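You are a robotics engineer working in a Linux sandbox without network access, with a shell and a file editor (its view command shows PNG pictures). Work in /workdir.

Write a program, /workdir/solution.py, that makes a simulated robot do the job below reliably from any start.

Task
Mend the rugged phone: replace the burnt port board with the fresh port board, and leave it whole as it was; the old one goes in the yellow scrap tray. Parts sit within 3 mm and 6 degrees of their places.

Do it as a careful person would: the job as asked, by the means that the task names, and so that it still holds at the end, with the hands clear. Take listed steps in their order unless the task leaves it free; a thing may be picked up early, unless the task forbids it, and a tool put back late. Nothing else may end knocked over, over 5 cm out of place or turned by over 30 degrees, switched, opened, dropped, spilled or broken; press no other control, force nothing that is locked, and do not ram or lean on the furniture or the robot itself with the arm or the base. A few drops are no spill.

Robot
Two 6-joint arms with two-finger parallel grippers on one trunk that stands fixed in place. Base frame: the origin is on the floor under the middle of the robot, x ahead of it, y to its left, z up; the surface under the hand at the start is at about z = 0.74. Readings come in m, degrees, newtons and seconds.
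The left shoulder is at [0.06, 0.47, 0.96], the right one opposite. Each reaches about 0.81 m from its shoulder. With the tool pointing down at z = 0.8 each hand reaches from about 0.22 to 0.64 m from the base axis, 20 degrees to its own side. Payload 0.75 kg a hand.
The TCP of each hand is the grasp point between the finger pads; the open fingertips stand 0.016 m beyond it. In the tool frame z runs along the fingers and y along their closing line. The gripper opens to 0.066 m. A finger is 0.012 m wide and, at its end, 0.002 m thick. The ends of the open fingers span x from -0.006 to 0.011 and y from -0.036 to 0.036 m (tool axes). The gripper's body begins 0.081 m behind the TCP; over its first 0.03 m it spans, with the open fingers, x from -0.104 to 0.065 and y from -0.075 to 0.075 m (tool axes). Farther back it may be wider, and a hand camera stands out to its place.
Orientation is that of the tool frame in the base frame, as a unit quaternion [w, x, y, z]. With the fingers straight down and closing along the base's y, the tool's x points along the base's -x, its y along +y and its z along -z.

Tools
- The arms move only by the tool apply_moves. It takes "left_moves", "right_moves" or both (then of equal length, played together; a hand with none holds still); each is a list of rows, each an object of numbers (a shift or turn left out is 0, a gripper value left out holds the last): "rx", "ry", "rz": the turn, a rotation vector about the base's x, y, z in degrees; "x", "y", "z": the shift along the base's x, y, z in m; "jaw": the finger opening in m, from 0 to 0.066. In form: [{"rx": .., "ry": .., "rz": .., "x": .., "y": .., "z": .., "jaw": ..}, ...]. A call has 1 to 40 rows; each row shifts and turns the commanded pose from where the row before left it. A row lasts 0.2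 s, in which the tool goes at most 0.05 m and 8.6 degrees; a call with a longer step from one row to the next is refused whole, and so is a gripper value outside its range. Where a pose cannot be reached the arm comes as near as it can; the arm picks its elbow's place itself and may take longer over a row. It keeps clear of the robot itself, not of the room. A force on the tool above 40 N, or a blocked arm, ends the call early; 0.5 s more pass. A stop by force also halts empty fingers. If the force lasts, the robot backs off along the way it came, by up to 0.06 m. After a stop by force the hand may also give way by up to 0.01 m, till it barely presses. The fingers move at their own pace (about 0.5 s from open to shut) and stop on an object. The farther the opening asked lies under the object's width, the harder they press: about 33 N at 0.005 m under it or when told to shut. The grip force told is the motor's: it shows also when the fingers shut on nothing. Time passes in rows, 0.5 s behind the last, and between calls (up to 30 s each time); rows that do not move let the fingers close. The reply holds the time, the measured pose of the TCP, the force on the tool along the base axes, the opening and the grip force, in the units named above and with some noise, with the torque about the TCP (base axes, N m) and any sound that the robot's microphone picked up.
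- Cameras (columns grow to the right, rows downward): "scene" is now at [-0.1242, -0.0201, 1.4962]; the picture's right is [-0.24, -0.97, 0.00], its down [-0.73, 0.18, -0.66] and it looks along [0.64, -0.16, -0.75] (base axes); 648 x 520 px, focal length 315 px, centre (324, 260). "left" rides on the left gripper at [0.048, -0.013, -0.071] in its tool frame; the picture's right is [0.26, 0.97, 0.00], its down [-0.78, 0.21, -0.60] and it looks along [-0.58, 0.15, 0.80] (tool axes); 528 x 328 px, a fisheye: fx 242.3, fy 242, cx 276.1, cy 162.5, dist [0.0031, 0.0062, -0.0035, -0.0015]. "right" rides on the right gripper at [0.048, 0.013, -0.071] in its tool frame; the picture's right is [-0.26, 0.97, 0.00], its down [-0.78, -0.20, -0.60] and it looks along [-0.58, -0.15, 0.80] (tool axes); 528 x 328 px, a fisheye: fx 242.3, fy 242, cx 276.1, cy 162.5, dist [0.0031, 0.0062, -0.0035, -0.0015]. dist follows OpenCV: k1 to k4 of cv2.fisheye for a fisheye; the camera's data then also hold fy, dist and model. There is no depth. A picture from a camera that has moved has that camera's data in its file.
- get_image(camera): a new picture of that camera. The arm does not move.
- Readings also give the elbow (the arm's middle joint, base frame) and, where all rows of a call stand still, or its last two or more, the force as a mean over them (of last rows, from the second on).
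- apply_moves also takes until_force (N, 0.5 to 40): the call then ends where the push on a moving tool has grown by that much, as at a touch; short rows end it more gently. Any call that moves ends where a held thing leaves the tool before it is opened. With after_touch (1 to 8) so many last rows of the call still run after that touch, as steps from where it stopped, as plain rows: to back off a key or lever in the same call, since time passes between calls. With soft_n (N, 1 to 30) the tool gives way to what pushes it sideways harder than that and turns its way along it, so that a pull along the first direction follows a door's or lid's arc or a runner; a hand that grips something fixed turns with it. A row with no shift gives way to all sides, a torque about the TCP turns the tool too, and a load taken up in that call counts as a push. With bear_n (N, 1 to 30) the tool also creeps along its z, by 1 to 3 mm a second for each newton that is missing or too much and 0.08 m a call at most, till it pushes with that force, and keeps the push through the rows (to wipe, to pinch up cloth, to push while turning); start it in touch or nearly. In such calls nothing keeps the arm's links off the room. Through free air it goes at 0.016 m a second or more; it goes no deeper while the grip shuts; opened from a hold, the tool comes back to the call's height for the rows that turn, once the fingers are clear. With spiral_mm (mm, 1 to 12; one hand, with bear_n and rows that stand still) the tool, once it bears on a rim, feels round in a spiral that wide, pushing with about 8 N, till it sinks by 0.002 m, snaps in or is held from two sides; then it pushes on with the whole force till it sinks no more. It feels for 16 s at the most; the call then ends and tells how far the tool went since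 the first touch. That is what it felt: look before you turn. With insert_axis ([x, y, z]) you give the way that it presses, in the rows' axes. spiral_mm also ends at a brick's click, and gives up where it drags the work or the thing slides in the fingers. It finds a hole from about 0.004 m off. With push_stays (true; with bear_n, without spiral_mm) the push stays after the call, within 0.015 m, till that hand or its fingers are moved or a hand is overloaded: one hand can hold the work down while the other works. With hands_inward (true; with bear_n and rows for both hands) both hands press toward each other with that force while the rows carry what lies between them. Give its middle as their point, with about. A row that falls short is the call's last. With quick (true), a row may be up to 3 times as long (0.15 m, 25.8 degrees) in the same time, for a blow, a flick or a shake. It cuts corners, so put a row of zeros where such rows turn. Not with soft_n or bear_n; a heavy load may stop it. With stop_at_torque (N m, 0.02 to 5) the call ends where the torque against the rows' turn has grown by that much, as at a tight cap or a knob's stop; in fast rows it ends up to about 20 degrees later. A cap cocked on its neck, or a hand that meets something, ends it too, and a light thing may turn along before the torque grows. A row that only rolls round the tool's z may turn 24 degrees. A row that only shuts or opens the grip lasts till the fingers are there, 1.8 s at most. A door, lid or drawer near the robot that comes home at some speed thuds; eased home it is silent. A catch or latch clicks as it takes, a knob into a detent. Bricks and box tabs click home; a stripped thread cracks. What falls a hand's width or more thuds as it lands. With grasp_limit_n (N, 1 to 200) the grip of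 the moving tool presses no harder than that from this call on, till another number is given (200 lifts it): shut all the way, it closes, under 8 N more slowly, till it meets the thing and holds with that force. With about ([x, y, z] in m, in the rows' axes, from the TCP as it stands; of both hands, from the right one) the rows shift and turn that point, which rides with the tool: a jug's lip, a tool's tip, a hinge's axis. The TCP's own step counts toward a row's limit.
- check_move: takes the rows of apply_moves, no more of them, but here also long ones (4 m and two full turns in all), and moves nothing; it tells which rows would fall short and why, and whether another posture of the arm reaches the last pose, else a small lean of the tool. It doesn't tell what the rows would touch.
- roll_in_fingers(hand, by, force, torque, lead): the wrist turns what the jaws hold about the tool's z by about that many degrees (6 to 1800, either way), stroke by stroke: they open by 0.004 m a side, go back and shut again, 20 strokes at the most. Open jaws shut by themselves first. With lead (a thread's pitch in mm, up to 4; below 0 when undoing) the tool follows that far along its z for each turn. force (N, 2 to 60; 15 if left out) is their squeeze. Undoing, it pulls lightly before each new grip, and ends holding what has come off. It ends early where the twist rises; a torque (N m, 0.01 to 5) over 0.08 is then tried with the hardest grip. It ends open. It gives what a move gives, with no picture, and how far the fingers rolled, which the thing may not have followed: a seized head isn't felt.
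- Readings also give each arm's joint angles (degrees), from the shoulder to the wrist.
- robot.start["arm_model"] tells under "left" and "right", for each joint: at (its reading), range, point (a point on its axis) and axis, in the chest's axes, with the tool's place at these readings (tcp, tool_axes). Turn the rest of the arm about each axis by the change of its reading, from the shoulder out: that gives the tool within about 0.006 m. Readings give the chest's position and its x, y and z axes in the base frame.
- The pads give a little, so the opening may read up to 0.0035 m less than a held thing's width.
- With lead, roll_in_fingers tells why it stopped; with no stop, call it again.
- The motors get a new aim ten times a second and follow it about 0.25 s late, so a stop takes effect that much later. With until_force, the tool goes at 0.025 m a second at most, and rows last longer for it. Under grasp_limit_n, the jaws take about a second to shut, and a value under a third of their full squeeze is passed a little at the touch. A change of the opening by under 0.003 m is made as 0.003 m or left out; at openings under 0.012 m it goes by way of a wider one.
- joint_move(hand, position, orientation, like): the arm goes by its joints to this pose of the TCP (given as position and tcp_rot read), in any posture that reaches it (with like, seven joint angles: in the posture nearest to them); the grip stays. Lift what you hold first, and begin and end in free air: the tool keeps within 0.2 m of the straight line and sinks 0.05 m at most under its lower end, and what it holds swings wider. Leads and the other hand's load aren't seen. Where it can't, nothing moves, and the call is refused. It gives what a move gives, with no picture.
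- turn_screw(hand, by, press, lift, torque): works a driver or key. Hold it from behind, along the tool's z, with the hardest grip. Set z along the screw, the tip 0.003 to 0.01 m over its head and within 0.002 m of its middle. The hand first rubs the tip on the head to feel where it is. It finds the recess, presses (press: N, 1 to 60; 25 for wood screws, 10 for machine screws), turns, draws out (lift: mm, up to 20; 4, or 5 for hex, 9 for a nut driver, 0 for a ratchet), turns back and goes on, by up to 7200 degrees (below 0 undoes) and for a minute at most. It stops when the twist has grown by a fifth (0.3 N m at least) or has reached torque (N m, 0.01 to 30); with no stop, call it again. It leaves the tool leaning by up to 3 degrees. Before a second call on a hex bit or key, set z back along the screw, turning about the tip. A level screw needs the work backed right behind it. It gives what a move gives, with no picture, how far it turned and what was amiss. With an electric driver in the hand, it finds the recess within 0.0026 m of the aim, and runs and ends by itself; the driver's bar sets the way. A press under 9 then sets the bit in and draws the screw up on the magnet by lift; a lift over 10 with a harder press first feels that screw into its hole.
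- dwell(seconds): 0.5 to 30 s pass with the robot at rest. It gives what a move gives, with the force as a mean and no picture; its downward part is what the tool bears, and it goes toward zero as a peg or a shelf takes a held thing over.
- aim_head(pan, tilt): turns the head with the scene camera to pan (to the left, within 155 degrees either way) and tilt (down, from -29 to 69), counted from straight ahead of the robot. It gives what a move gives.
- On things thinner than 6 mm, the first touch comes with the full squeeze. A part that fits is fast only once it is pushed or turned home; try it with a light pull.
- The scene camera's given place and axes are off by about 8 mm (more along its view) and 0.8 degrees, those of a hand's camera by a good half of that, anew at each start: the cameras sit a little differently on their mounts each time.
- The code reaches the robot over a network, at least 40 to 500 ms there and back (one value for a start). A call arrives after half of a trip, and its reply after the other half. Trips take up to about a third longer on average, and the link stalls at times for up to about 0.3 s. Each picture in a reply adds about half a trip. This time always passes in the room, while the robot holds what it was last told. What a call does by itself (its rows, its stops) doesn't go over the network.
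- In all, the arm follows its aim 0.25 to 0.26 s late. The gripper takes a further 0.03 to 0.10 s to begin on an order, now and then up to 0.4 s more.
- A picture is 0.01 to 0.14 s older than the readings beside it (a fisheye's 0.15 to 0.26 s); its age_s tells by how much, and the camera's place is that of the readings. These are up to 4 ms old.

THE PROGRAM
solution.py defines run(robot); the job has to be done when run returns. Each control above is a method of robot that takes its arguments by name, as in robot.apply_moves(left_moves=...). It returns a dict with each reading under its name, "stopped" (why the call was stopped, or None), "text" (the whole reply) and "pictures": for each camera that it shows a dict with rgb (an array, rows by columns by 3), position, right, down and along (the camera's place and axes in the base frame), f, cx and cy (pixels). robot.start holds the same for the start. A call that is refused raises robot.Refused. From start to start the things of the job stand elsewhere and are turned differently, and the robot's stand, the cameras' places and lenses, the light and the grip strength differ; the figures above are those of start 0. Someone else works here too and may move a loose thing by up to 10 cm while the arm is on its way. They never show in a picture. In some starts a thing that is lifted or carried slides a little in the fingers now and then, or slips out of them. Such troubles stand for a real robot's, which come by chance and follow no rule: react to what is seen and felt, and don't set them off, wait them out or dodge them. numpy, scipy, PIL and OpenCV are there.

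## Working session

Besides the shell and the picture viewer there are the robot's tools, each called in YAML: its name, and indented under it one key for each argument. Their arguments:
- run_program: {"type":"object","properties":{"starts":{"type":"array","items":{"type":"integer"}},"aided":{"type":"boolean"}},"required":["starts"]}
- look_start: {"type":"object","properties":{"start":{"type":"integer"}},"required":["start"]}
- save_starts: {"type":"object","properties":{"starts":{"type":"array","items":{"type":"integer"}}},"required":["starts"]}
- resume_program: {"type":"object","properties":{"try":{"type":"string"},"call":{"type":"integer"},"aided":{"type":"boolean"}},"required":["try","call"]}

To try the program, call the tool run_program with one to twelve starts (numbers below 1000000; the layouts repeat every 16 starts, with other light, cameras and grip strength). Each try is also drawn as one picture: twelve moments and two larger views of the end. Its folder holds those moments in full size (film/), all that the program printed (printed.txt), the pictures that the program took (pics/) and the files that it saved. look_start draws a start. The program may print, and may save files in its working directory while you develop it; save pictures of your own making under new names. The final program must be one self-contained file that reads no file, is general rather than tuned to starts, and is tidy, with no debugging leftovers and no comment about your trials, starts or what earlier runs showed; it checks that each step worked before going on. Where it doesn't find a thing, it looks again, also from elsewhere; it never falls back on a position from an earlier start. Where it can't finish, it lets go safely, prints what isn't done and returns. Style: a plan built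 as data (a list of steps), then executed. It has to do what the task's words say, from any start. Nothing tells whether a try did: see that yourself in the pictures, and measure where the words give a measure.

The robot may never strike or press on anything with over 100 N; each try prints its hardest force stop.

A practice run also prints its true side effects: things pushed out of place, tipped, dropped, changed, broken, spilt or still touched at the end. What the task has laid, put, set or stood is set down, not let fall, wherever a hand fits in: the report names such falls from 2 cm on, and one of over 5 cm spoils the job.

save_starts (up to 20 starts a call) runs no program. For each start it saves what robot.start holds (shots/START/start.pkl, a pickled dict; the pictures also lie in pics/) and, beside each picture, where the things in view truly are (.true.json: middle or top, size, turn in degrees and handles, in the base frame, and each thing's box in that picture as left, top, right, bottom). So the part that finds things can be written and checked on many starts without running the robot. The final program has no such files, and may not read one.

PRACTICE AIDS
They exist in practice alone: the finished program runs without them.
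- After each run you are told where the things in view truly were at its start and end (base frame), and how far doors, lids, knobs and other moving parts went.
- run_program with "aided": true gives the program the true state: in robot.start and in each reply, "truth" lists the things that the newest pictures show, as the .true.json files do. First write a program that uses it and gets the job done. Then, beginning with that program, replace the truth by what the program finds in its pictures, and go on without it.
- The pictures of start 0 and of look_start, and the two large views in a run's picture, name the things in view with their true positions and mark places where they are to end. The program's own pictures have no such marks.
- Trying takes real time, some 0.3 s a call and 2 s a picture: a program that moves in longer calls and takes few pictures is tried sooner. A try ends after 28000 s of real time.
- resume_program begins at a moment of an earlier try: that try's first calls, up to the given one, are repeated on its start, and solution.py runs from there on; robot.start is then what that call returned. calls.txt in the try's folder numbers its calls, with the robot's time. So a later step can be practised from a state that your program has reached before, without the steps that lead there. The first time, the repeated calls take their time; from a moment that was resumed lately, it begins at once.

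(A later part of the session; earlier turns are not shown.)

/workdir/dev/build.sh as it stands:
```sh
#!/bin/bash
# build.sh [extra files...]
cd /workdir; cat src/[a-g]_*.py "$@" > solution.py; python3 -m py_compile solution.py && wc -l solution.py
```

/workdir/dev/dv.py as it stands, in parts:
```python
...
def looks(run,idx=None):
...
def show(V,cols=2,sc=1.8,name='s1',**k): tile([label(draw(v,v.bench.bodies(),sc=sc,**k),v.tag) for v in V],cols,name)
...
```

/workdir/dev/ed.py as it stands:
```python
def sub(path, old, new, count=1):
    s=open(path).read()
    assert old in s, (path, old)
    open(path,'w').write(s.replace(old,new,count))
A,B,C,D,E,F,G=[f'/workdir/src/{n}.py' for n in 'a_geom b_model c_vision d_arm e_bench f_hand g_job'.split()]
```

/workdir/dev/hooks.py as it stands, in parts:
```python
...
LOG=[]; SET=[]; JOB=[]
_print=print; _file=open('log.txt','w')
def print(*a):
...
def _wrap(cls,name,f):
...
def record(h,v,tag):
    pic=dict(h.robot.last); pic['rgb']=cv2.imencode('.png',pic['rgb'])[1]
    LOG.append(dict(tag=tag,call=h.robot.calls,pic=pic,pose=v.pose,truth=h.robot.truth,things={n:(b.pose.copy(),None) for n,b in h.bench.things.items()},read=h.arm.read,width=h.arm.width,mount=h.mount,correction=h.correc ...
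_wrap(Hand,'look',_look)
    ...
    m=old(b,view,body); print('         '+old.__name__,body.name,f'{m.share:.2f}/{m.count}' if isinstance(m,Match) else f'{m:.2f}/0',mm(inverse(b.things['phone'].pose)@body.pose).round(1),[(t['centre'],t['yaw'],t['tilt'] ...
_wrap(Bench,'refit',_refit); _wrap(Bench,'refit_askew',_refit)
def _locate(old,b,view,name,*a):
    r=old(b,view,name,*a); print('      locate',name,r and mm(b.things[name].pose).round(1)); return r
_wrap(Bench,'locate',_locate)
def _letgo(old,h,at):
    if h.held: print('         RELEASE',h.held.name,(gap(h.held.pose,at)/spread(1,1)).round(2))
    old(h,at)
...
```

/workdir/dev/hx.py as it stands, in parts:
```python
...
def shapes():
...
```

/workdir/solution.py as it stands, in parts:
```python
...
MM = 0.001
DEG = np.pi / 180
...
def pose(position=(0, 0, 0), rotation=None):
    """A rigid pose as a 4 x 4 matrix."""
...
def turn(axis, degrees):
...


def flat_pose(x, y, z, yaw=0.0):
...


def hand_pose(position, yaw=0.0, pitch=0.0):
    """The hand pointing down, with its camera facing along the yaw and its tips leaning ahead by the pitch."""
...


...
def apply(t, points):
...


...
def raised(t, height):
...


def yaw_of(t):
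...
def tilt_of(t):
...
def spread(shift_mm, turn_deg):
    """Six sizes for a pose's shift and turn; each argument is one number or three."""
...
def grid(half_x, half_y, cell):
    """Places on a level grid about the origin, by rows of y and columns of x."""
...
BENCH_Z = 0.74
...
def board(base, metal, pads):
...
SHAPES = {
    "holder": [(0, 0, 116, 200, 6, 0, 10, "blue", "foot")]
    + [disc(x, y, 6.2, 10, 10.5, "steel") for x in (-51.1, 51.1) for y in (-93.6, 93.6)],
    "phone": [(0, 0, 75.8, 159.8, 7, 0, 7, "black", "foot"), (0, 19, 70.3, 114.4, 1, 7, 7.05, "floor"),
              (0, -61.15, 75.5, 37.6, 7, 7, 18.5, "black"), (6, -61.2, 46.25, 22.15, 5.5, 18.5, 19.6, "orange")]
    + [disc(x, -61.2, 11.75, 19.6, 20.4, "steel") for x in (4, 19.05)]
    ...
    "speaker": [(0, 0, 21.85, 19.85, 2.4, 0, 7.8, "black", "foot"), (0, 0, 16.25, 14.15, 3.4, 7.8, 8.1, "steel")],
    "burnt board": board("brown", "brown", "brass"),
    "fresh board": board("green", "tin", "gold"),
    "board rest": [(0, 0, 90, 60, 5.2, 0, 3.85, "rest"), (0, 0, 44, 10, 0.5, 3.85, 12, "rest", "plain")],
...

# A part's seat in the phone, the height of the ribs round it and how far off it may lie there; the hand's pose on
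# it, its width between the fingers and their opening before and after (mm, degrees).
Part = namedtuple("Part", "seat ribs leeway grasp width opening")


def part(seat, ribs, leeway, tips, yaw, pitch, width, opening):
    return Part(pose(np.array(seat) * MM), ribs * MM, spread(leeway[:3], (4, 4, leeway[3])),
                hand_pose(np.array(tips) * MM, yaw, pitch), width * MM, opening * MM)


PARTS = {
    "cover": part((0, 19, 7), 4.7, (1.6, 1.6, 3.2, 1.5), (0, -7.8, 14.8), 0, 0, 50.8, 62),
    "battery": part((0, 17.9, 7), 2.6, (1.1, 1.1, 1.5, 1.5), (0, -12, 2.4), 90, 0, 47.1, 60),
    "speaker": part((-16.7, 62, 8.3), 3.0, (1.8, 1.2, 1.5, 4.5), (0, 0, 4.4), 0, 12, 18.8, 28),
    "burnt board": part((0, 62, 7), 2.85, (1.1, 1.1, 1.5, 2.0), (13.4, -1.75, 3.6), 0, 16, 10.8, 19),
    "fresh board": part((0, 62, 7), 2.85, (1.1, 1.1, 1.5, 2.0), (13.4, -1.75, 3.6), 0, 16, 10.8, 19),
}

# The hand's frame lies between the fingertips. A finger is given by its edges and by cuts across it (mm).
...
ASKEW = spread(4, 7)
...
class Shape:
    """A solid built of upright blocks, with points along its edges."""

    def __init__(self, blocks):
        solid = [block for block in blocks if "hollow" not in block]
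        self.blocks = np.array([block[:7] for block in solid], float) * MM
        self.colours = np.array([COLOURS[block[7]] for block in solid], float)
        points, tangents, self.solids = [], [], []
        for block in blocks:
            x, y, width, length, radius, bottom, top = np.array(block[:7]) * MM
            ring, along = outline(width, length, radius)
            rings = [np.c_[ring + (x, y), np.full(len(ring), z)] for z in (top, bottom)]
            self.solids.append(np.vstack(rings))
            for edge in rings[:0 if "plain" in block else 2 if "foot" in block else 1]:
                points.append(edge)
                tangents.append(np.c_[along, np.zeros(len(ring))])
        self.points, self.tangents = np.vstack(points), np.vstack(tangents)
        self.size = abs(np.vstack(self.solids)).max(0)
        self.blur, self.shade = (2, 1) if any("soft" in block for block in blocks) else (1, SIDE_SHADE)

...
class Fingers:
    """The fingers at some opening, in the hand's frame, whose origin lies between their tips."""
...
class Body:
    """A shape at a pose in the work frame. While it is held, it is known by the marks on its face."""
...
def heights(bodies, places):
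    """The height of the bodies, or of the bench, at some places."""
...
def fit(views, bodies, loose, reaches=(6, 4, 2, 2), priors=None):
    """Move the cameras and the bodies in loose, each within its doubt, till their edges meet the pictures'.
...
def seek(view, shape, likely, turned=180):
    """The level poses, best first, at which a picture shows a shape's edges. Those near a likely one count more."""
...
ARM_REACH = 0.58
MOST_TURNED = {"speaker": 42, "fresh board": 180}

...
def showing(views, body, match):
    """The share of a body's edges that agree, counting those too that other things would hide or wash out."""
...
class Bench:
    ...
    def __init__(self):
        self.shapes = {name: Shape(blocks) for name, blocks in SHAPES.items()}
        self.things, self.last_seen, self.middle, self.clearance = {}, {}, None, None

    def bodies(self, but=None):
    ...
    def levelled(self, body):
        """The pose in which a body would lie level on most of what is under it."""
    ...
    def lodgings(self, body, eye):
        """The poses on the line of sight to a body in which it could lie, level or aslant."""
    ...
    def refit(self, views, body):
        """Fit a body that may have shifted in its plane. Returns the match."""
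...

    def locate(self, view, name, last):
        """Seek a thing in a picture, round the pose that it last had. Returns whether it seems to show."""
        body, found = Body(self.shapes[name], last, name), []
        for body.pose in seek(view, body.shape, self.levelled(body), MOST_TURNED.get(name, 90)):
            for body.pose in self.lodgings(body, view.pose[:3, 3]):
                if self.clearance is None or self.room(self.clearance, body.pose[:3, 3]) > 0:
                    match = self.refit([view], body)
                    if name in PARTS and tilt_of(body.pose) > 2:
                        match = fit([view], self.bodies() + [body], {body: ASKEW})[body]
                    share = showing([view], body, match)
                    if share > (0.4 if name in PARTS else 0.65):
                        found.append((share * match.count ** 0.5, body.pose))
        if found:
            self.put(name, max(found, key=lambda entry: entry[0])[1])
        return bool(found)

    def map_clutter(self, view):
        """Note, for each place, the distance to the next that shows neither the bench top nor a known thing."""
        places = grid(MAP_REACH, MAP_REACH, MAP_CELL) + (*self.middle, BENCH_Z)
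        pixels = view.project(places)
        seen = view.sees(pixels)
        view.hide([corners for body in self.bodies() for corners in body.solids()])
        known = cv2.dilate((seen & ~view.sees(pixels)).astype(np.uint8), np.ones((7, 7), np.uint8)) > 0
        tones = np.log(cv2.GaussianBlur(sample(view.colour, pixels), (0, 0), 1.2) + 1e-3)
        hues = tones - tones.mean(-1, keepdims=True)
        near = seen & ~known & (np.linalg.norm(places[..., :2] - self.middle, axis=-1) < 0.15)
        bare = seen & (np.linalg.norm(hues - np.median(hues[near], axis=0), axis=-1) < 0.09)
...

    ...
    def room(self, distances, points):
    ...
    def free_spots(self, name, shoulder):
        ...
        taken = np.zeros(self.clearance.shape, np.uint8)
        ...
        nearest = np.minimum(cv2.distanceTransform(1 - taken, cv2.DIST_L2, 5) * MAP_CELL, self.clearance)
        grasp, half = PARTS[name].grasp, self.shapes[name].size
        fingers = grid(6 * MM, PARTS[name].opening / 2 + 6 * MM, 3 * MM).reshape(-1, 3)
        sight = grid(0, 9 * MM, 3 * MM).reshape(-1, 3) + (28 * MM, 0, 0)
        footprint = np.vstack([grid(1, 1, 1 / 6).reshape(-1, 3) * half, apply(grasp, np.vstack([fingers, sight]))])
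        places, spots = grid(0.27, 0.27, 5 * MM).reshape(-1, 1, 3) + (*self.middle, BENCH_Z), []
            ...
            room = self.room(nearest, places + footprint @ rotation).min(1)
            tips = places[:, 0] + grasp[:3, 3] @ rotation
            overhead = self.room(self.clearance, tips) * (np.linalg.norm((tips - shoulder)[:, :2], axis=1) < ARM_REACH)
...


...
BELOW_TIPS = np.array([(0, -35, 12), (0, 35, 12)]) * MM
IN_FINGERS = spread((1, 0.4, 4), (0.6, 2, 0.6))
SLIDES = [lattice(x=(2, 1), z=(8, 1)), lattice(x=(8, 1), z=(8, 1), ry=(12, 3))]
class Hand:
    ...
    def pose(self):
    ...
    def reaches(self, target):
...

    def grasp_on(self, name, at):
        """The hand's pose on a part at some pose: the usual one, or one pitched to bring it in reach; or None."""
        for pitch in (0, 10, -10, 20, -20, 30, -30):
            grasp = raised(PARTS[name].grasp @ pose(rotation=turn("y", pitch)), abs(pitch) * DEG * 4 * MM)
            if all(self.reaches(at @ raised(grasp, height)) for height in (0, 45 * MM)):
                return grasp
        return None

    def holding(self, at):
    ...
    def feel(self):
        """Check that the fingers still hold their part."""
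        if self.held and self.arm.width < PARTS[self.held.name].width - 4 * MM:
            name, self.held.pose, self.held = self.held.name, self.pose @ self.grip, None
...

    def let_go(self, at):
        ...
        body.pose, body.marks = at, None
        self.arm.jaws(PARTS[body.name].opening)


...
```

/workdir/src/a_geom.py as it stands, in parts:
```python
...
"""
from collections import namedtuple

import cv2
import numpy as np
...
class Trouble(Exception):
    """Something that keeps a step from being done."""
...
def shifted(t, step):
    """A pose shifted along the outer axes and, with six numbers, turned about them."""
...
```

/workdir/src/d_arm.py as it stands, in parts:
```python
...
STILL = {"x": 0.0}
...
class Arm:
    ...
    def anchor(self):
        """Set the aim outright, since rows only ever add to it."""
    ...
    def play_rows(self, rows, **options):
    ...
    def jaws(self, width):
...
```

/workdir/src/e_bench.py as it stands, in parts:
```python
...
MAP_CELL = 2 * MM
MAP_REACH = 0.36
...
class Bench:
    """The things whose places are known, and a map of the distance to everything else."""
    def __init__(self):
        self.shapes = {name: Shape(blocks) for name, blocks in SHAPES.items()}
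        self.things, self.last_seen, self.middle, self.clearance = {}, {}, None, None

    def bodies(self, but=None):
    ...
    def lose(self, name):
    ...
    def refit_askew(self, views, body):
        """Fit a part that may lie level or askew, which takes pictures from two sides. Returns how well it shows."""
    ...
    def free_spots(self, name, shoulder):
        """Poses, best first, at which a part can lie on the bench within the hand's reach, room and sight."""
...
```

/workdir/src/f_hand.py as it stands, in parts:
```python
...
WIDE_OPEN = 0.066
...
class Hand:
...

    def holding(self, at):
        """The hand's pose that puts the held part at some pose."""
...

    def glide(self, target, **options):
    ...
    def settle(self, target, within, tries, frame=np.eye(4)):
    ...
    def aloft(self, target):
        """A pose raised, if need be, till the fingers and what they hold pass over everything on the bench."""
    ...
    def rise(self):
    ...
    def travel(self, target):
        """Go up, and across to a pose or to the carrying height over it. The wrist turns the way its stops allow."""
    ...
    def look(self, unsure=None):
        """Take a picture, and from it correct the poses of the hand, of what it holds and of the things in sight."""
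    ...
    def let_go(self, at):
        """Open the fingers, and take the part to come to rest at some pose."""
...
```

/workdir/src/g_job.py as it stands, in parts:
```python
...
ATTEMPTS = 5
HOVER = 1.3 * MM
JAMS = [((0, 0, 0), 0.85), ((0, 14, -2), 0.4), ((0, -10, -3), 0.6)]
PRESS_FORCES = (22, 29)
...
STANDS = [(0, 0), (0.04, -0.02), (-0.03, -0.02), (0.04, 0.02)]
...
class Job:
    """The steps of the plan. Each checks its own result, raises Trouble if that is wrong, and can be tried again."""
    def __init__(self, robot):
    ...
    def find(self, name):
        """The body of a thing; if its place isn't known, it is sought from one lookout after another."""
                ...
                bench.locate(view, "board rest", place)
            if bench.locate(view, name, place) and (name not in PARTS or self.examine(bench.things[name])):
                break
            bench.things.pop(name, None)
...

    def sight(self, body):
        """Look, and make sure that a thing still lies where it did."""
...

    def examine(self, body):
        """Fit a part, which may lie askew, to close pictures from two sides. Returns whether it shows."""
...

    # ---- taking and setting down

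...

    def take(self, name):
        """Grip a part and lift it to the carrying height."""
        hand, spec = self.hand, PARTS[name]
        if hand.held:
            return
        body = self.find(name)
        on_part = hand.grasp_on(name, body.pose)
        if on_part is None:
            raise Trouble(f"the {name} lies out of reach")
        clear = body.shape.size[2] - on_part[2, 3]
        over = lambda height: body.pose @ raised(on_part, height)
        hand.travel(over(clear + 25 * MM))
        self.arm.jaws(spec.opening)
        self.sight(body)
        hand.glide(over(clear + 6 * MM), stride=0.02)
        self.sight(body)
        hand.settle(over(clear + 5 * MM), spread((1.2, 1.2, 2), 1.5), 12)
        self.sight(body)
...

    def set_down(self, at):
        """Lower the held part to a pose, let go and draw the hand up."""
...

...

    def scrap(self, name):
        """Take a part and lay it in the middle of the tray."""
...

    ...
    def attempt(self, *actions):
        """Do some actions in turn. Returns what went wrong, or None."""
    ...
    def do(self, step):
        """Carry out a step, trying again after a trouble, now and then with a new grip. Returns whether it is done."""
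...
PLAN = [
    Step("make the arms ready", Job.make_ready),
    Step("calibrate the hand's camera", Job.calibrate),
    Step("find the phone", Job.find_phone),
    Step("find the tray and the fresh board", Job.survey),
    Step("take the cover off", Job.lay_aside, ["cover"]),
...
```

View /workdir/pics/s1.png

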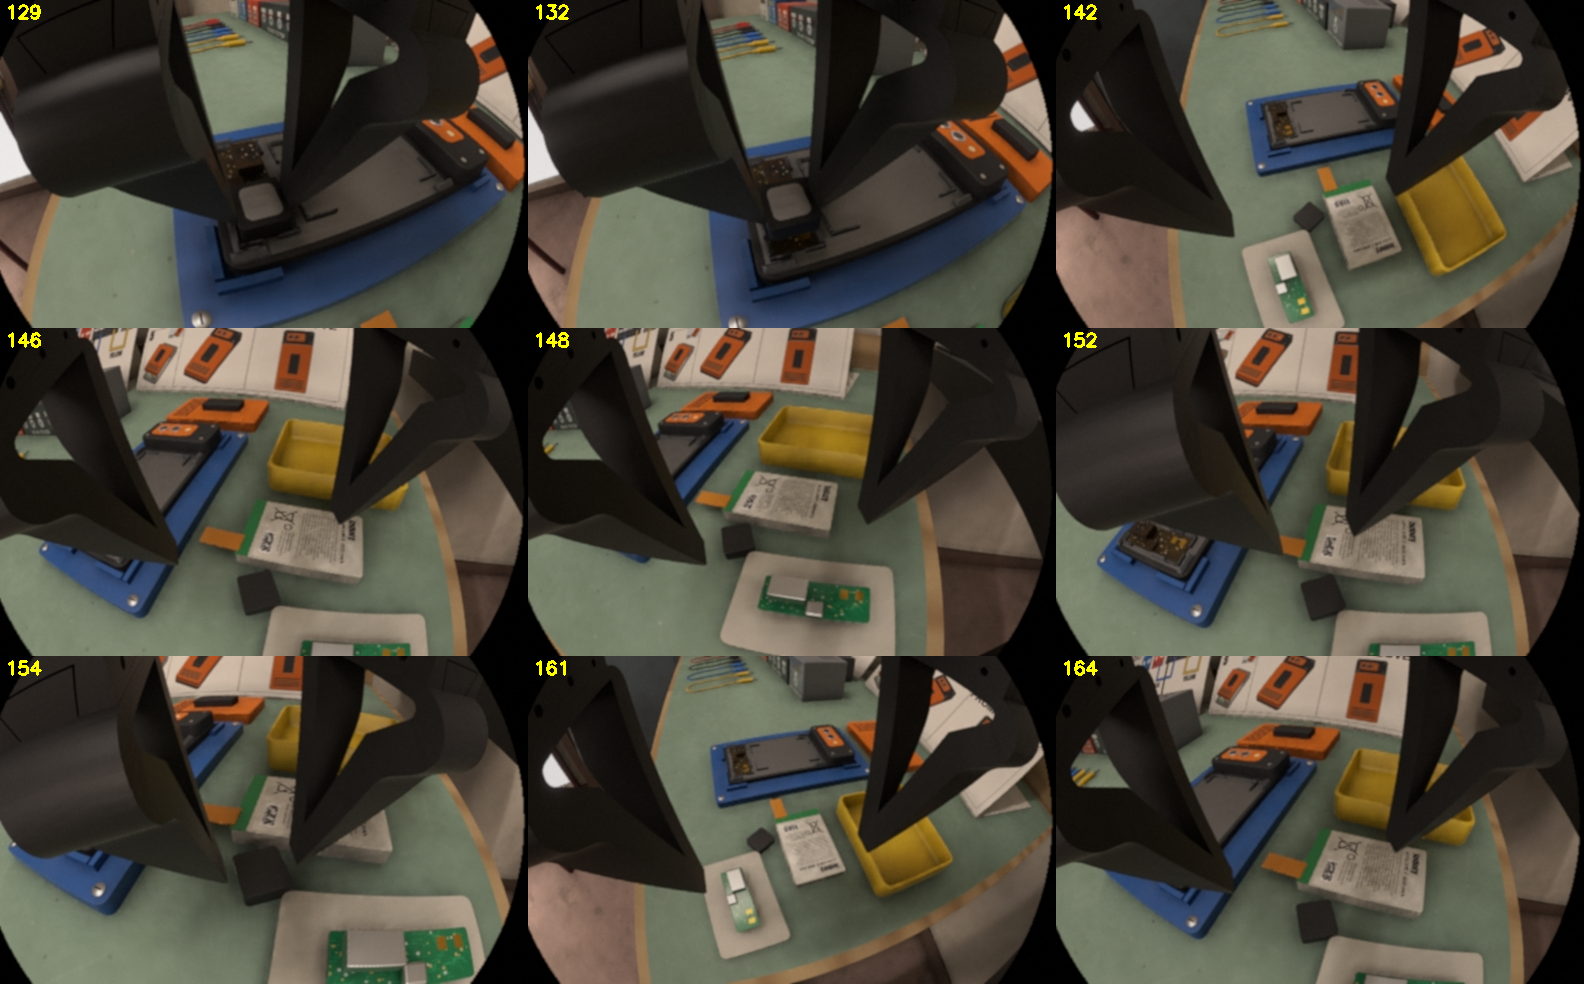

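```bash
cd /workdir && cat dev/drops.py | cut -c1-200; python3 - <<'E'
import sys,glob,pickle,numpy as np,collections
KEY={'fresh board':'fresh port board','burnt board':'burnt port board','speaker':'speaker module','battery':'large battery','cover':'orange back cover'}
R=collections.defaultdict(list)
for d in sorted(glob.glob('/workdir/runs/04[6-8]_start*')):
    try: L=pickle.load(open(d+'/looks.pkl','rb'))['looks']
    except Exception: continue
    for i,l in enumerate(L[1:],1):
        n=L[i-1]['held']
        if n and not l['held'] and l['tag']=='find':
            t=[t for m in L[i:i+4] for t in m['truth'] or [] if t['name']==KEY[n]]
            R[n].append((t[0]['tilt'],round(t[0]['centre'][2]*1000-740)) if t else None)
for n,v in R.items(): print(n,v)
E
python3 - <<'E'
import pickle,numpy as np
s=pickle.load(open('/workdir/shots/0/start.pkl','rb')); m=s['arm_model']['right']
for k in('at','range','axis','point'): print(k,np.round(m[k],3).tolist())
E
```

```text
# ---- dev: injected drops
import random
RNG=random.Random(); DROP=dict(count=None,done=set(),step=None,chance=0.85,most=1)
def _hold(old,h,body):
    old(h,body)
    DROP['count']=RNG.randint(8,30) if DROP['step'] not in DROP['done'] and RNG.random()<DROP['chance'] else None
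    DROP['done'].add(DROP['step'])
_wrap(Hand,'hold',_hold)
def _do2(old,j,step): DROP['step']=step.words; return old(j,step)
_wrap(Job,'do',_do2)
def _play(old,a,rows,**o):
    j=JOB[0]; h=j.hand
    if h.held and DROP['count'] is not None and not o and not (h.held.name=='cover' and j.clipped()) and not any('jaw' in r for r in rows):
        if DROP['count']<len(rows):
            k=DROP['count']; DROP['count']=None
            r=[dict(x) for x in rows[:k+1]]; r[-1]['jaw']=min(a.width+0.008,0.066)
            old(a,r+[STILL]); old(a,[{'jaw':0.0}])
            print('      DROP',h.held.name,'at',mm(inverse(j.bench.things['phone'].pose)@h.pose@h.grip).round(0),'w',a.width)
            raise Trouble('the arm was stopped (injected)')
        DROP['count']-=len(rows)
    old(a,rows,**o)
_wrap(Arm,'play_rows',_play)
def _lose(old,b,name):
    print('      lose',name); old(b,name)
_wrap(Bench,'lose',_lose)
def _find(old,j,name):
    known=name in j.bench.things
    try: body=old(j,name)
    except Trouble as t:
        print('      NOTFOUND',name,[(t['centre'],t['yaw'],t['tilt']) for L in LOG[-11:] for t in L['truth'] or [] if t['name']==KEY[name] and 'centre' in t][:1])
        if 'found' in str(t): raise SystemError('stop')
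        raise
    if not known: print('      FOUND',name,mm(body.pose).round(1),[(t['centre'],t['yaw'],t['tilt']) for t in j.robot.truth or [] if t['name']==KEY[name] and 'centre' in t])
    return body
_wrap(Job,'find',_find)
battery [(0, 22), (0, 5), (0, 5), (0, 5), (0, 5), (0, 22), (4, 24), (0, 5), (8, 29), (0, 5), (2, 25), (9, 13), (0, 22), (17, 12), (11, 28), (0, 5), (0, 22), (0, 5)]
speaker [(0, 22), (0, 4), (0, 4), (0, 4), (0, 4), (90, 28), (0, 4), (0, 4), (180, 4), (0, 22), (0, 4), (0, 4), (6, 25), (0, 22), (0, 4), (0, 4), (0, 4), (0, 22)]
cover [(5, 32), (20, 31), (0, 30), (0, 30), (23, 25), (21, 24), (23, 25), (0, 11), (2, 31), (23, 25), (23, 25), (0, 30), (0, 11), (23, 25), (0, 11), (23, 25), (0, 11), (4, 36)]
fresh board [(0, 16), (0, 16), (0, 16), (0, 16), (0, 16), (0, 16), (6, 7)]
burnt board [(0, 8), (22, 18), (0, 8), (0, 4), (14, 23), (13, 23)]
at [23.77, 10.27, 0.0, 89.11, 0.06, 81.85, 23.6]
range [[-175.0, 175.0], [-104.0, 70.0], [0.0, 0.0], [2.0, 178.0], [-175.0, 175.0], [-105.0, 126.0], [-175.0, 175.0]]
axis [[0.0, 0.0, 1.0], [-0.403, 0.915, 0.0], [0.0, 0.0, 0.0], [-0.403, 0.915, 0.0], [0.903, 0.398, -0.163], [-0.403, 0.915, 0.001], [-0.02, -0.008, -1.0]]
point [[0.06, -0.47, -0.048], [0.06, -0.47, 0.0], [0.06, -0.47, 0.0], [0.163, -0.425, 0.285], [0.343, -0.345, 0.252], [0.434, -0.306, 0.236], [0.431, -0.306, 0.131]]
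```

```bash
cd /workdir && cp src/*.py old/src7/ && cp solution.py old/solution_051.py && python3 - <<'E'
exec(open('dev/ed.py').read())
# ---- shapes and parts
sub(B,'''    "burnt board": board("brown", "brown", "brass"),
''','''    "upturned speaker": [(0, 0, 20.85, 20.85, 2.4, 0, 8.1, "black", "foot", "soft")],
    "speaker on edge": [(0, 0, 7.8, 20.85, 0, 0, 20.85, "black", "foot", "soft"),
                        (4, 0, 0.4, 15.2, 0, 2.8, 18, "steel", "foot")],
    "burnt board": board("brown", "brown", "brass"),
''')
sub(B,'''# A part's seat in the phone, the height of the ribs round it and how far off it may lie there; the hand's pose on
# it, its width between the fingers and their opening before and after (mm, degrees).
Part = namedtuple("Part", "seat ribs leeway grasp width opening")


def part(seat, ribs, leeway, tips, yaw, pitch, width, opening):
    return Part(pose(np.array(seat) * MM), ribs * MM, spread(leeway[:3], (4, 4, leeway[3])),
                hand_pose(np.array(tips) * MM, yaw, pitch), width * MM, opening * MM)


PARTS = {
    "cover": part((0, 19, 7), 4.7, (1.6, 1.6, 3.2, 1.5), (0, -7.8, 14.8), 0, 0, 50.8, 62),
    "battery": part((0, 17.9, 7), 2.6, (1.1, 1.1, 1.5, 1.5), (0, -12, 2.4), 90, 0, 47.1, 60),
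    "speaker": part((-16.7, 62, 8.3), 3.0, (1.8, 1.2, 1.5, 4.5), (0, 0, 4.4), 0, 12, 18.8, 28),
    "burnt board": part((0, 62, 7), 2.85, (1.1, 1.1, 1.5, 2.0), (13.4, -1.75, 3.6), 0, 16, 10.8, 19),
    "fresh board": part((0, 62, 7), 2.85, (1.1, 1.1, 1.5, 2.0), (13.4, -1.75, 3.6), 0, 16, 10.8, 19),
}
''','''# The speaker is so small that it may tumble if it falls; these are the forms in which it is then found.
FORMS = {"speaker": ["speaker", "upturned speaker", "speaker on edge"]}

Part = namedtuple("Part", "seat ribs leeway")
Grasp = namedtuple("Grasp", "pose width opening")


def part(seat, ribs, leeway):
    """A part's seat in the phone, the height of the ribs round it and how far off it may lie there (mm, degrees)."""
    return Part(pose(np.array(seat) * MM), ribs * MM, spread(leeway[:3], (4, 4, leeway[3])))


def grasp(tips, yaw, pitch, width, opening):
    """The hand's pose on a shape, its width between the fingers and their opening before and after (mm, degrees)."""
    return Grasp(hand_pose(np.array(tips) * MM, yaw, pitch), width * MM, opening * MM)


PARTS = {
    "cover": part((0, 19, 7), 4.7, (1.6, 1.6, 3.2, 1.5)),
    "battery": part((0, 17.9, 7), 2.6, (1.1, 1.1, 1.5, 1.5)),
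    "speaker": part((-16.7, 62, 8.3), 3.0, (1.8, 1.2, 1.5, 4.5)),
    "burnt board": part((0, 62, 7), 2.85, (1.1, 1.1, 1.5, 2.0)),
    "fresh board": part((0, 62, 7), 2.85, (1.1, 1.1, 1.5, 2.0)),
}

GRASPS = {
    "cover": grasp((0, -7.8, 14.8), 0, 0, 50.8, 62),
    "battery": grasp((0, -12, 2.4), 90, 0, 47.1, 60),
    "speaker": grasp((0, 0, 4.4), 0, 12, 18.8, 28),
    "upturned speaker": grasp((3, 0, 4.4), 0, -31, 19.8, 30),
    "speaker on edge": grasp((0, 0, 12), 0, 0, 19.8, 30),
    "burnt board": grasp((13.4, -1.75, 3.6), 0, 16, 10.8, 19),
    "fresh board": grasp((13.4, -1.75, 3.6), 0, 16, 10.8, 19),
}
''')
sub(C,'''    def __init__(self, blocks):
        solid =''','''    def __init__(self, name):
        self.name, self.grasp, blocks = name, GRASPS.get(name), SHAPES[name]
        solid =''')
# ---- bench
sub(E,'MOST_TURNED = {"speaker": 42, "fresh board": 180}','MOST_TURNED = {"speaker": 45, "upturned speaker": 45, "fresh board": 180}\nQUARTER_TURNS = [flat_pose(0, 0, 0, yaw) for yaw in (0, 90, -90, 180)]')
sub(E,'{name: Shape(blocks) for name, blocks in SHAPES.items()}','{name: Shape(name) for name in SHAPES}')
s=open(E).read(); a=s.index('    def locate(self'); b=s.index('    def map_clutter')
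s=s[:a]+'''    def forms(self, name):
        return [self.shapes[form] for form in FORMS.get(name, [name])]

    def tell_form(self, views, body):
        """Find on which side a part lies, and which way round: by its edges that agree, less those that don't."""
        start, fits = body.pose, []
        for body.shape in self.forms(body.name):
            for quarter in QUARTER_TURNS:
                body.pose = start @ quarter
                share, count = self.refit(views, body)
                fits.append(((2 * share - 1) * count - abs(yaw_of(quarter)) / 20, body.shape, body.pose))
        _, body.shape, body.pose = max(fits, key=lambda entry: entry[0])

    def sightings(self, view, body):
        """Where a picture seems to show a body, round the pose that it had: each time a merit and the body there."""
        for body.pose in seek(view, body.shape, self.levelled(body), MOST_TURNED.get(body.shape.name, 90)):
            for body.pose in self.lodgings(body, view.pose[:3, 3]):
                if self.clearance is None or self.room(self.clearance, body.pose[:3, 3]) > 0:
                    match = self.refit([view], body)
                    if body.name in PARTS and tilt_of(body.pose) > 2:
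                        match = fit([view], self.bodies() + [body], {body: ASKEW})[body]
                    share = showing([view], body, match)
                    if share > (0.4 if body.shape.name in PARTS else 0.65):
                        yield share * match.count ** 0.5, Body(body.shape, body.pose, body.name)

    def locate(self, view, name, last):
        """Seek a thing in a picture, round the pose that it last had. Returns whether it seems to show."""
        found = [entry for shape in self.forms(name) for entry in self.sightings(view, Body(shape, last, name))]
        if found:
            self.things[name] = max(found, key=lambda entry: entry[0])[1]
        return bool(found)

'''+s[b:]
open(E,'w').write(s)
sub(E,'''        grasp, half = PARTS[name].grasp, self.shapes[name].size
        fingers = grid(6 * MM, PARTS[name].opening / 2 + 6 * MM, 3 * MM).reshape(-1, 3)''','''        on_part, half = GRASPS[name].pose, self.shapes[name].size
        fingers = grid(6 * MM, GRASPS[name].opening / 2 + 6 * MM, 3 * MM).reshape(-1, 3)''')
sub(E,'apply(grasp, np.vstack([fingers, sight]))','apply(on_part, np.vstack([fingers, sight]))')
sub(E,'grasp[:3, 3] @ rotation','on_part[:3, 3] @ rotation')
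# ---- hand
sub(F,'''    def grasp_on(self, name, at):
        """The hand's pose on a part at some pose: the usual one, or one pitched to bring it in reach; or None."""
        for pitch in (0, 10, -10, 20, -20, 30, -30):
            grasp = raised(PARTS[name].grasp @ pose(rotation=turn("y", pitch)), abs(pitch) * DEG * 4 * MM)
            if all(self.reaches(at @ raised(grasp, height)) for height in (0, 45 * MM)):
                return grasp
        return None
''','''    def crowding(self, at, body):
        """How deep the fingers and their housing, at some pose by a body, would go into other things and clutter."""
        points = apply(at, np.vstack(Fingers(body.shape.grasp.opening).solids + [HOUSING]))
        clutter = BENCH_Z + 50 * MM * (self.bench.room(self.bench.clearance, points) == 0)
        return np.maximum(np.maximum(heights(self.bench.bodies(body), points), clutter) - points[:, 2], 0).sum()

    def grasp_on(self, body, form):
        """The hand's pose on a body, as usual for some form or else pitched to bring it in reach; or None."""
        for pitch in (0, 10, -10, 20, -20, 30, -30):
            usual = raised(GRASPS[form].pose @ pose(rotation=turn("y", pitch)), abs(pitch) * DEG * 4 * MM)
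            poses = [quarter @ usual for quarter in QUARTER_TURNS[:4 if form == "upturned speaker" else 1]]
            poses = [at for at in poses if all(self.reaches(body.pose @ raised(at, z)) for z in (0, 45 * MM))]
            if poses:
                return min(poses, key=lambda at: self.crowding(body.pose @ at, body))
        return None
''')
sub(F,'IN_FINGERS =','HOUSING = (grid(85, 75, 15).reshape(-1, 3) + (-24, 0, -96)) * MM\nIN_FINGERS =')
sub(F,'PARTS[self.held.name].width','self.held.shape.grasp.width')
sub(F,'PARTS[body.name].opening','body.shape.grasp.opening')
E
grep -n "grasp\b" src/g_job.py | cut -c1-170
```

```text
144:        grasp = over(0)
145:        hand.glide(raised(grasp, 2.5 * MM))
147:        hand.settle(raised(grasp, 2 * MM), spread((1.2, 1.2, 1), 1.5), 6)
149:        hand.settle(grasp, spread((1.5, 1.5, 0.7), 1.5), 3)
201:            if hand.reaches(spot @ PARTS[name].grasp) and hand.reaches(hand.holding(spot)):
233:        if askew or tilt_of(spec.grasp @ hand.grip) > 6:
```

```bash
cd /workdir && python3 - <<'E'
exec(open('dev/ed.py').read())
sub(B,'grasp((3, 0, 4.4), 0, -31, 19.8, 30)','grasp((2, 0, 4), 0, -31, 19.8, 30)')
sub(F,'grid(85, 75, 15)','grid(85, 85, 17)')
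sub(E,'''        self.things, self.last_seen, self.middle, self.clearance = {}, {}, None, None
''','''        self.things, self.last_seen, self.middle = {}, {}, None
        self.clearance = np.ones(grid(MAP_REACH, MAP_REACH, MAP_CELL).shape[:2], np.float32)
''')
sub(E,'if self.clearance is None or self.room(','if self.room(')
sub(G,'''            if bench.locate(view, name, place) and (name not in PARTS or self.examine(bench.things[name])):
''','''            if bench.locate(view, name, place) and (name not in PARTS or self.examine(bench.things[name], True)):
''')
s=open(G).read(); a=s.index('    def examine('); b=s.index('    # ---- taking and setting down')
s=s[:a]+'''    def examine(self, body, tumbled=False):
        """Fit a part, which may lie askew or have tumbled, to close pictures from two sides. Returns whether it shows."""
        hand, views = self.hand, []
        level = Body(self.bench.shapes[body.name], self.bench.levelled(body))
        on_part = hand.grasp_on(level)
        if on_part is None:
            return False
        over = hand.aloft(level.pose @ on_part)
        stands = [shifted(over, over[:3, :2] @ offset * (1, 1, 0)) for offset in STANDS]
        hand.rise()
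        self.arm.jaws(WIDE_OPEN)
        for stand in [stand for stand in stands if hand.reaches(stand)][:2]:
            hand.travel(stand)
            views.append(hand.look(unsure=body))
        if tumbled and views and body.name in FORMS:
            self.bench.tell_form(views, body)
        return len(views) == 2 and self.bench.refit_askew(views, body) > (0.5 if body.shape.name in PARTS else 0.7)

'''+s[b:]
a=s.index('    def take('); b=s.index('        clear = body.shape.size[2]')
s=s[:a]+'''    def take(self, name):
        """Have a part in the fingers, right side up."""
        for _ in range(MOST_TURNS + 1):
            if not self.hand.held:
                self.pick_up(self.find(name))
            if self.hand.held.shape.name == name:
                return
            self.turn_over()
        raise Trouble(f"the {name} won't lie right side up")

    def pick_up(self, body):
        """Grip a part and lift it to the carrying height."""
        hand, name, spec = self.hand, body.name, body.shape.grasp
        on_part = hand.grasp_on(body)
        if on_part is None:
            raise Trouble(f"the {name} lies out of reach")
'''+s[b:]
open(G,'w').write(s)
sub(G,'''        grasp = over(0)
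        hand.glide(raised(grasp, 2.5 * MM))
        hand.look()
        hand.settle(raised(grasp, 2 * MM), spread((1.2, 1.2, 1), 1.5), 6)
        self.arm.jaws(spec.width + 3.7 * MM)
        hand.settle(grasp, spread((1.5, 1.5, 0.7), 1.5), 3)''','''        target = over(0)
        hand.glide(raised(target, 2.5 * MM))
        hand.look()
        hand.settle(raised(target, 2 * MM), spread((1.2, 1.2, 1), 1.5), 6)
        self.arm.jaws(spec.width + 3.7 * MM)
        hand.settle(target, spread((1.5, 1.5, 0.7), 1.5), 3)''')
s=open(G).read(); a=s.index('    def set_down('); b=s.index('    def scrap(')
s=s[:a]+'''    def lower(self, at):
        """Lower the held part to a pose."""
        hand = self.hand
        hand.glide(hand.holding(raised(at, 7 * MM)), stride=0.015)
        hand.look()
        hand.glide(hand.holding(at), free=False)
        hand.look()

    def set_down(self, at):
        """Lower the held part to a level pose, let go and draw the hand up."""
        hand, body = self.hand, self.hand.held
        self.lower(at)
        hand.let_go(flat_pose(*body.pose[:2, 3], at[2, 3], yaw_of(body.pose)))
        hand.rise()
        self.sight(body)

    def spots(self, name):
        """The bare places for a part, best first, at which the hand can take it again."""
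        spots = self.bench.free_spots(name, self.arm.chain.points[0])
        return (spot for spot in spots if self.hand.reaches(spot @ GRASPS[name].pose))

    def turn_over(self):
        """Swing the hand so far that the held part, let down on a bare place, comes to rest on its next side."""
        hand, body, places = self.hand, self.hand.held, []
        for spot in islice(self.spots(body.name), 40):
            at = hand_pose(spot[:3, 3], yaw_of(spot), SWUNG) @ hand.grip
            at = raised(at, BENCH_Z - apply(at, np.vstack(body.shape.solids))[:, 2].min())
            places += [(at, spot)] if hand.reaches(hand.holding(at)) else []
        if not places:
            raise Trouble(f"there is no room to turn the {body.name} over")
        at, spot = min(places, key=lambda place: hand.crowding(hand.holding(place[0]), body))
        hand.travel(hand.holding(at))
        hand.look()
        self.lower(at)
        hand.let_go(spot)
        hand.rise()
        self.bench.lose(body.name)

    def lay_aside(self, name):
        """Take a part and lay it on a bare place of the bench."""
        hand = self.hand
        self.take(name)
        spot = next((spot for spot in self.spots(name) if hand.reaches(hand.holding(spot))), None)
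        if spot is None:
            raise Trouble(f"there is no room for the {name}")
        hand.travel(hand.holding(spot))
        hand.look()
        self.set_down(spot)

'''+s[b:]
open(G,'w').write(s)
sub(G,'tilt_of(spec.grasp @ hand.grip) > 6','tilt_of(GRASPS[name].pose @ hand.grip) > 6')
sub(G,'HOVER = 1.3 * MM\n','MOST_TURNS = 5\nSWUNG = 47\nHOVER = 1.3 * MM\n')
sub(A,'from collections import namedtuple\n','from collections import namedtuple\nfrom itertools import islice\n')
s=open(F).read(); a=s.index('    def grasp_on('); b=s.index('    def holding(')
s=s[:a]+'''    def grasp_on(self, body):
        """The hand's pose on a part: the usual one, or one pitched to bring it in reach; or None."""
        quarters = QUARTER_TURNS if body.shape.name == "upturned speaker" else QUARTER_TURNS[:1]
        for pitch in (0, 10, -10, 20, -20, 30, -30):
            pitched = raised(body.shape.grasp.pose @ pose(rotation=turn("y", pitch)), abs(pitch) * DEG * 4 * MM)
            poses = [quarter @ pitched for quarter in quarters]
            poses = [at for at in poses if all(self.reaches(body.pose @ raised(at, z)) for z in (0, 45 * MM))]
            if poses:
                return min(poses, key=lambda at: self.crowding(body.pose @ at, body))
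        return None

'''+s[b:]
open(F,'w').write(s)
E
dev/build.sh; awk 'length>120{print FILENAME": "FNR": "length}' src/*.py; cat dev/t_loc.py | cut -c1-220; sed -n 104,118p runs/051_start87/calls.txt
```

```text
1576 solution.py
src/g_job.py: 108: 122
import sys; sys.path.insert(0,'dev')
from dv import *
from multiprocessing import Pool
def err(v,name,at,V):
    tr=truth_of(v,name,V[v.i:v.i+3]); ph=[t for u in V for t in u.L['truth'] or [] if t['name']=='rugged phone'][0]
    if not tr: return None
    c=np.vstack(SH[name].solids); c=(c.max(0)+c.min(0))/2
    local=inverse(v.bench.things['phone'].pose)@at
    d=(apply(local,c)+(*ph['centre'][:2],0.75)-tr['centre'])/MM
    return np.r_[d,wrap(yaw_of(local)-tr['yaw']+180),tilt_of(at)-tr['tilt']].round(0),tr['tilt']
def replay(run):
    V=looks(run); out=[]
    for name in PARTS:
      lastgood=None
      for v in V:
        if name in v.L['things']:
            if v.L['tag']!='examine': lastgood=v.L['things'][name][0]
            continue
        if v.L['tag']!='find' or lastgood is None: continue
        last=v.L['last_seen'].get(name)
        if last is None: continue
        if len(last)==2: last=flat_pose(*last,BENCH_Z,yaw_of(lastgood))
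        tr=truth_of(v,name,V[v.i:v.i+1])
        if not tr: continue
        ok=v.bench.locate(v,name,last); e=ok and err(v,name,v.bench.things[name].pose,V)
        good=bool(e) and (abs(e[0])<(5,5,6,8,12)).all()
        out.append((good,f"{v.tag} {name} {e and e[0]} tilt {tr['tilt']}"))
    return out
def exam(run):
    V=looks(run); out=[]
    for u,v in zip(V,V[1:]):
        if u.L['tag']==v.L['tag']=='examine' and not (out and out[-1][0]==u.i):
            L=open(f'runs/{run}/log.txt').read().split(f' L{v.i} examine')[1]; name=L.split('refit_askew ')[1].split(' 0.')[0].split(' 1.')[0]
            b=v.bench; body=b.things[name]; share=b.refit_askew([u,v],body); e=err(v,name,body.pose,V)
            out.append((v.i,name,share,e,run))
    return out
if __name__=='__main__':
    runs=sorted(f[5:-10] for p in sys.argv[2:] for f in glob.glob(f'runs/{p}*/looks.pkl'))
    with Pool(2) as P: R=sum(P.map(replay if sys.argv[1]=='loc' else exam,runs),[])
    if sys.argv[1]=='loc':
        print(sum(g for g,_ in R),'of',len(R)); [print(t) for g,t in R if not g]
    else:
        for n in PARTS:
            good=[r for r in R if r[1]==n and r[3] and (abs(r[3][0])<(2.5,2.5,2.5,5,4.5)).all()]
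            print(n,len(good),np.sort([r[2] for r in good])[:5].round(2))
            for r in R:
                if r[1]==n and not any(r is g for g in good): print('    ',r[4],r[0],round(r[2],2),r[3])
104 180.4 s get_image
105 183.2 s apply_moves
106 183.6 s get_image
107 186.2 s apply_moves
108 189.1 s apply_moves
109 192.5 s apply_moves
110 193.8 s joint_move
111 195.1 s apply_moves
112 197.1 s apply_moves
113 198.9 s apply_moves
114 202.2 s apply_moves
115 202.7 s get_image
116 205.7 s apply_moves
117 209.0 s apply_moves
118 209.4 s get_image
```

```bash
cd /workdir && python3 - <<'E'
exec(open('dev/ed.py').read())
sub(G,'"""Fit a part, which may lie askew or have tumbled, to close pictures from two sides. Returns whether it shows."""','"""Fit a part, which may be askew or tumbled, to close pictures from two sides. Returns whether it shows."""')
s=open('dev/hooks.py').read()
if 'tell_form' not in s:
    s=s.replace("def _letgo(","""def _tell(old,b,views,body):
    f=b.refit; b.refit=lambda v,x: Bench._plain_refit(b,v,x); old(b,views,body); del b.refit
    print('      FORM',body.shape.name,round(yaw_of(body.pose)),[(t['centre'],t['yaw'],t['tilt']) for t in JOB[0].robot.truth or [] if t['name']==KEY[body.name]])
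_wrap(Bench,'tell_form',_tell)
def _letgo(""").replace("_wrap(Bench,'refit',_refit);","Bench._plain_refit=Bench.refit; _wrap(Bench,'refit',_refit);")
    s=s.replace("print('      locate',name,r and mm","print('      locate',r and b.things[name].shape.name,r and mm")
    s=s.replace("things={n:(b.pose.copy(),None)","things={n:(b.pose.copy(),b.shape.name)")
    open('dev/hooks.py','w').write(s)
E
cat > dev/tumble.py <<'E'


# ---- dev: tumble the speaker again and again
import random
RNG=random.Random()
def truly(j):
    for L in LOG[::-1][:3]:
        for t in L['truth'] or []:
            if t['name']=='speaker module' and 'centre' in t: return t['centre'],t['yaw'],t['tilt']
def tumble(j):
    h=j.hand; body=j.find('speaker'); shape=body.shape; usual=shape.grasp
    for pitch in (-30,-20,-10,0,12):
        shape.grasp=usual._replace(pose=hand_pose((0,0,4*MM),0,pitch))
        if all(h.reaches(body.pose@raised(shape.grasp.pose,z)) for z in (0,0.045)): break
    j.pick_up(body); shape.grasp=usual
    spots=list(islice(j.spots('speaker'),400))
    while True:
        spot=RNG.choice(spots); at=hand_pose(spot[:3,3]+(0,0,RNG.uniform(0.03,0.04)),yaw_of(spot),RNG.uniform(45,58)+0*pitch)
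        if h.reaches(at) and h.crowding(at,body)<0.05: break
    h.travel(at); h.glide(at); h.look()
    # flick
    step=hand_pose((0,0,0),yaw_of(spot))[:3,0]*-RNG.uniform(0.006,0.014)
    j.arm.play_rows([{'jaw':0.034},{'x':step[0],'y':step[1]},{'x':step[0],'y':step[1]},STILL]); j.arm.anchor()
    h.let_go(spot); h.rise(); j.bench.lose('speaker')
def main(robot):
    j=Job(robot)
    for step in PLAN[:7]:
        if not j.do(step): return
    for k in range(5):
        print('== TUMBLE'); t=j.attempt(lambda: tumble(j))
        if t: print('tumble failed',t); _print('tumble failed',t); j.attempt(j.recover)
        n=len(LOG); t0=j.arm.time; ok=j.do(PLAN[6] if k<4 else PLAN[9])
        seen=[t['tilt'] for L in LOG[n:] if L['tag']=='examine' for t in L['truth'] or [] if t['name']=='speaker module'][::2]
        _print('tilts',seen,'ok',ok,truly(j),round(j.arm.time-t0))
        if not ok: return
E
dev/build.sh dev/hooks.py dev/tumble.py
```

```text
1705 solution.py
```

run_program:
  starts: [7,2]
  aided: true

```text
start 7: the program ran to its end; ended at 1189 s after 668 calls; force stops 0; side effects: none; picture: runs/052_start7/film.png
truly, at the start (base frame, m): fresh port board middle [0.329, -0.042, 0.756], turned -175.0 degrees; orange back cover middle [0.5, -0.116, 0.768], turned 180.0 degrees; yellow scrap tray top [0.35, -0.205, 0.744], turned -180.0 degrees; board rest middle [0.329, -0.042, 0.746], turned -175.0 degrees; leaflet middle [0.536, -0.478, 0.873], turned 173.0 degrees; yellow scrap tray middle [0.35, -0.205, 0.752], turned -180.0 degrees; rugged phone middle [0.5, -0.135, 0.759], turned 180.0 degrees
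truly, at the end (base frame, m): fresh port board middle [0.328, -0.044, 0.756], turned -176.0 degrees; speaker module middle [0.482, -0.073, 0.762], turned 180.0 degrees; large battery middle [0.377, -0.121, 0.745], turned 90.0 degrees; orange back cover middle [0.501, -0.29, 0.751], turned 91.0 degrees; burnt port board middle [0.499, -0.073, 0.761], turned 180.0 degrees; yellow scrap tray top [0.35, -0.205, 0.744], turned -180.0 degrees; rugged phone middle [0.5, -0.135, 0.759], turned 180.0 degrees; board rest middle [0.328, -0.043, 0.746], turned -176.0 degrees; yellow scrap tray middle [0.35, -0.205, 0.752], turned -180.0 degrees; yellow plug middle [0.822, -0.133, 0.745], turned -180.0 degrees; leaflet middle [0.536, -0.478, 0.873], turned 173.0 degrees; yellow lead middle [0.85, -0.042, 0.743]; yellow plug middle [0.878, -0.133, 0.745], turned 180.0 degrees
take the speaker out: the speaker isn't where it was
take the speaker out: something holds the hand back
tilts [180, 180, 180, 90, 0] ok True ([0.413, -0.055, 0.744], -180.0, 0) 356
tilts [0] ok True ([0.414, -0.056, 0.744], -180.0, 0) 57
tilts [0] ok True ([0.414, -0.056, 0.744], -180.0, 0) 59
tilts [180, 180, 90, 90, 0] ok True ([0.413, -0.066, 0.744], 180.0, 0) 240
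tilts [0, 0] ok True ([0.482, -0.073, 0.762], 180.0, 0) 72

start 2: the program ran to its end; ended at 998 s after 703 calls; force stops 0; side effects: none; picture: runs/052_start2/film.png
truly, at the start (base frame, m): fresh port board middle [0.354, -0.047, 0.756], turned -153.0 degrees; orange back cover middle [0.5, -0.116, 0.768], turned 180.0 degrees; yellow scrap tray top [0.357, -0.163, 0.744], turned -176.0 degrees; leaflet middle [0.527, -0.493, 0.873], turned -174.0 degrees; board rest middle [0.354, -0.047, 0.746], turned -153.0 degrees; yellow scrap tray middle [0.357, -0.163, 0.752], turned -176.0 degrees; rugged phone middle [0.5, -0.135, 0.759], turned 180.0 degrees
truly, at the end (base frame, m): fresh port board middle [0.354, -0.047, 0.756], turned -153.0 degrees; speaker module middle [0.483, -0.074, 0.762], turned -180.0 degrees; large battery middle [0.39, -0.277, 0.745], turned -180.0 degrees; orange back cover middle [0.5, -0.29, 0.751], turned 90.0 degrees; burnt port board middle [0.5, -0.073, 0.761], turned -180.0 degrees; yellow scrap tray top [0.354, -0.17, 0.744], turned -179.0 degrees; rugged phone middle [0.5, -0.135, 0.759], turned -180.0 degrees; board rest middle [0.354, -0.047, 0.746], turned -153.0 degrees; yellow scrap tray middle [0.354, -0.17, 0.752], turned -179.0 degrees; yellow plug middle [0.822, -0.133, 0.745], turned -180.0 degrees; leaflet middle [0.527, -0.493, 0.873], turned -174.0 degrees; yellow lead middle [0.85, -0.042, 0.743]; yellow plug middle [0.878, -0.133, 0.745], turned 180.0 degrees
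tilts [90, 0] ok True ([0.421, -0.09, 0.744], 180.0, 0) 105
tilts [180, 90, 0] ok True ([0.415, -0.09, 0.744], 0.0, 0) 168
tilts [0] ok True ([0.415, -0.09, 0.744], 0.0, 0) 51
tilts [180, 90, 0] ok True ([0.415, -0.089, 0.744], 180.0, 0) 161
put the speaker back: something holds the hand back
tilts [90, 0, 0] ok True ([0.483, -0.074, 0.762], -180.0, 0) 135
```

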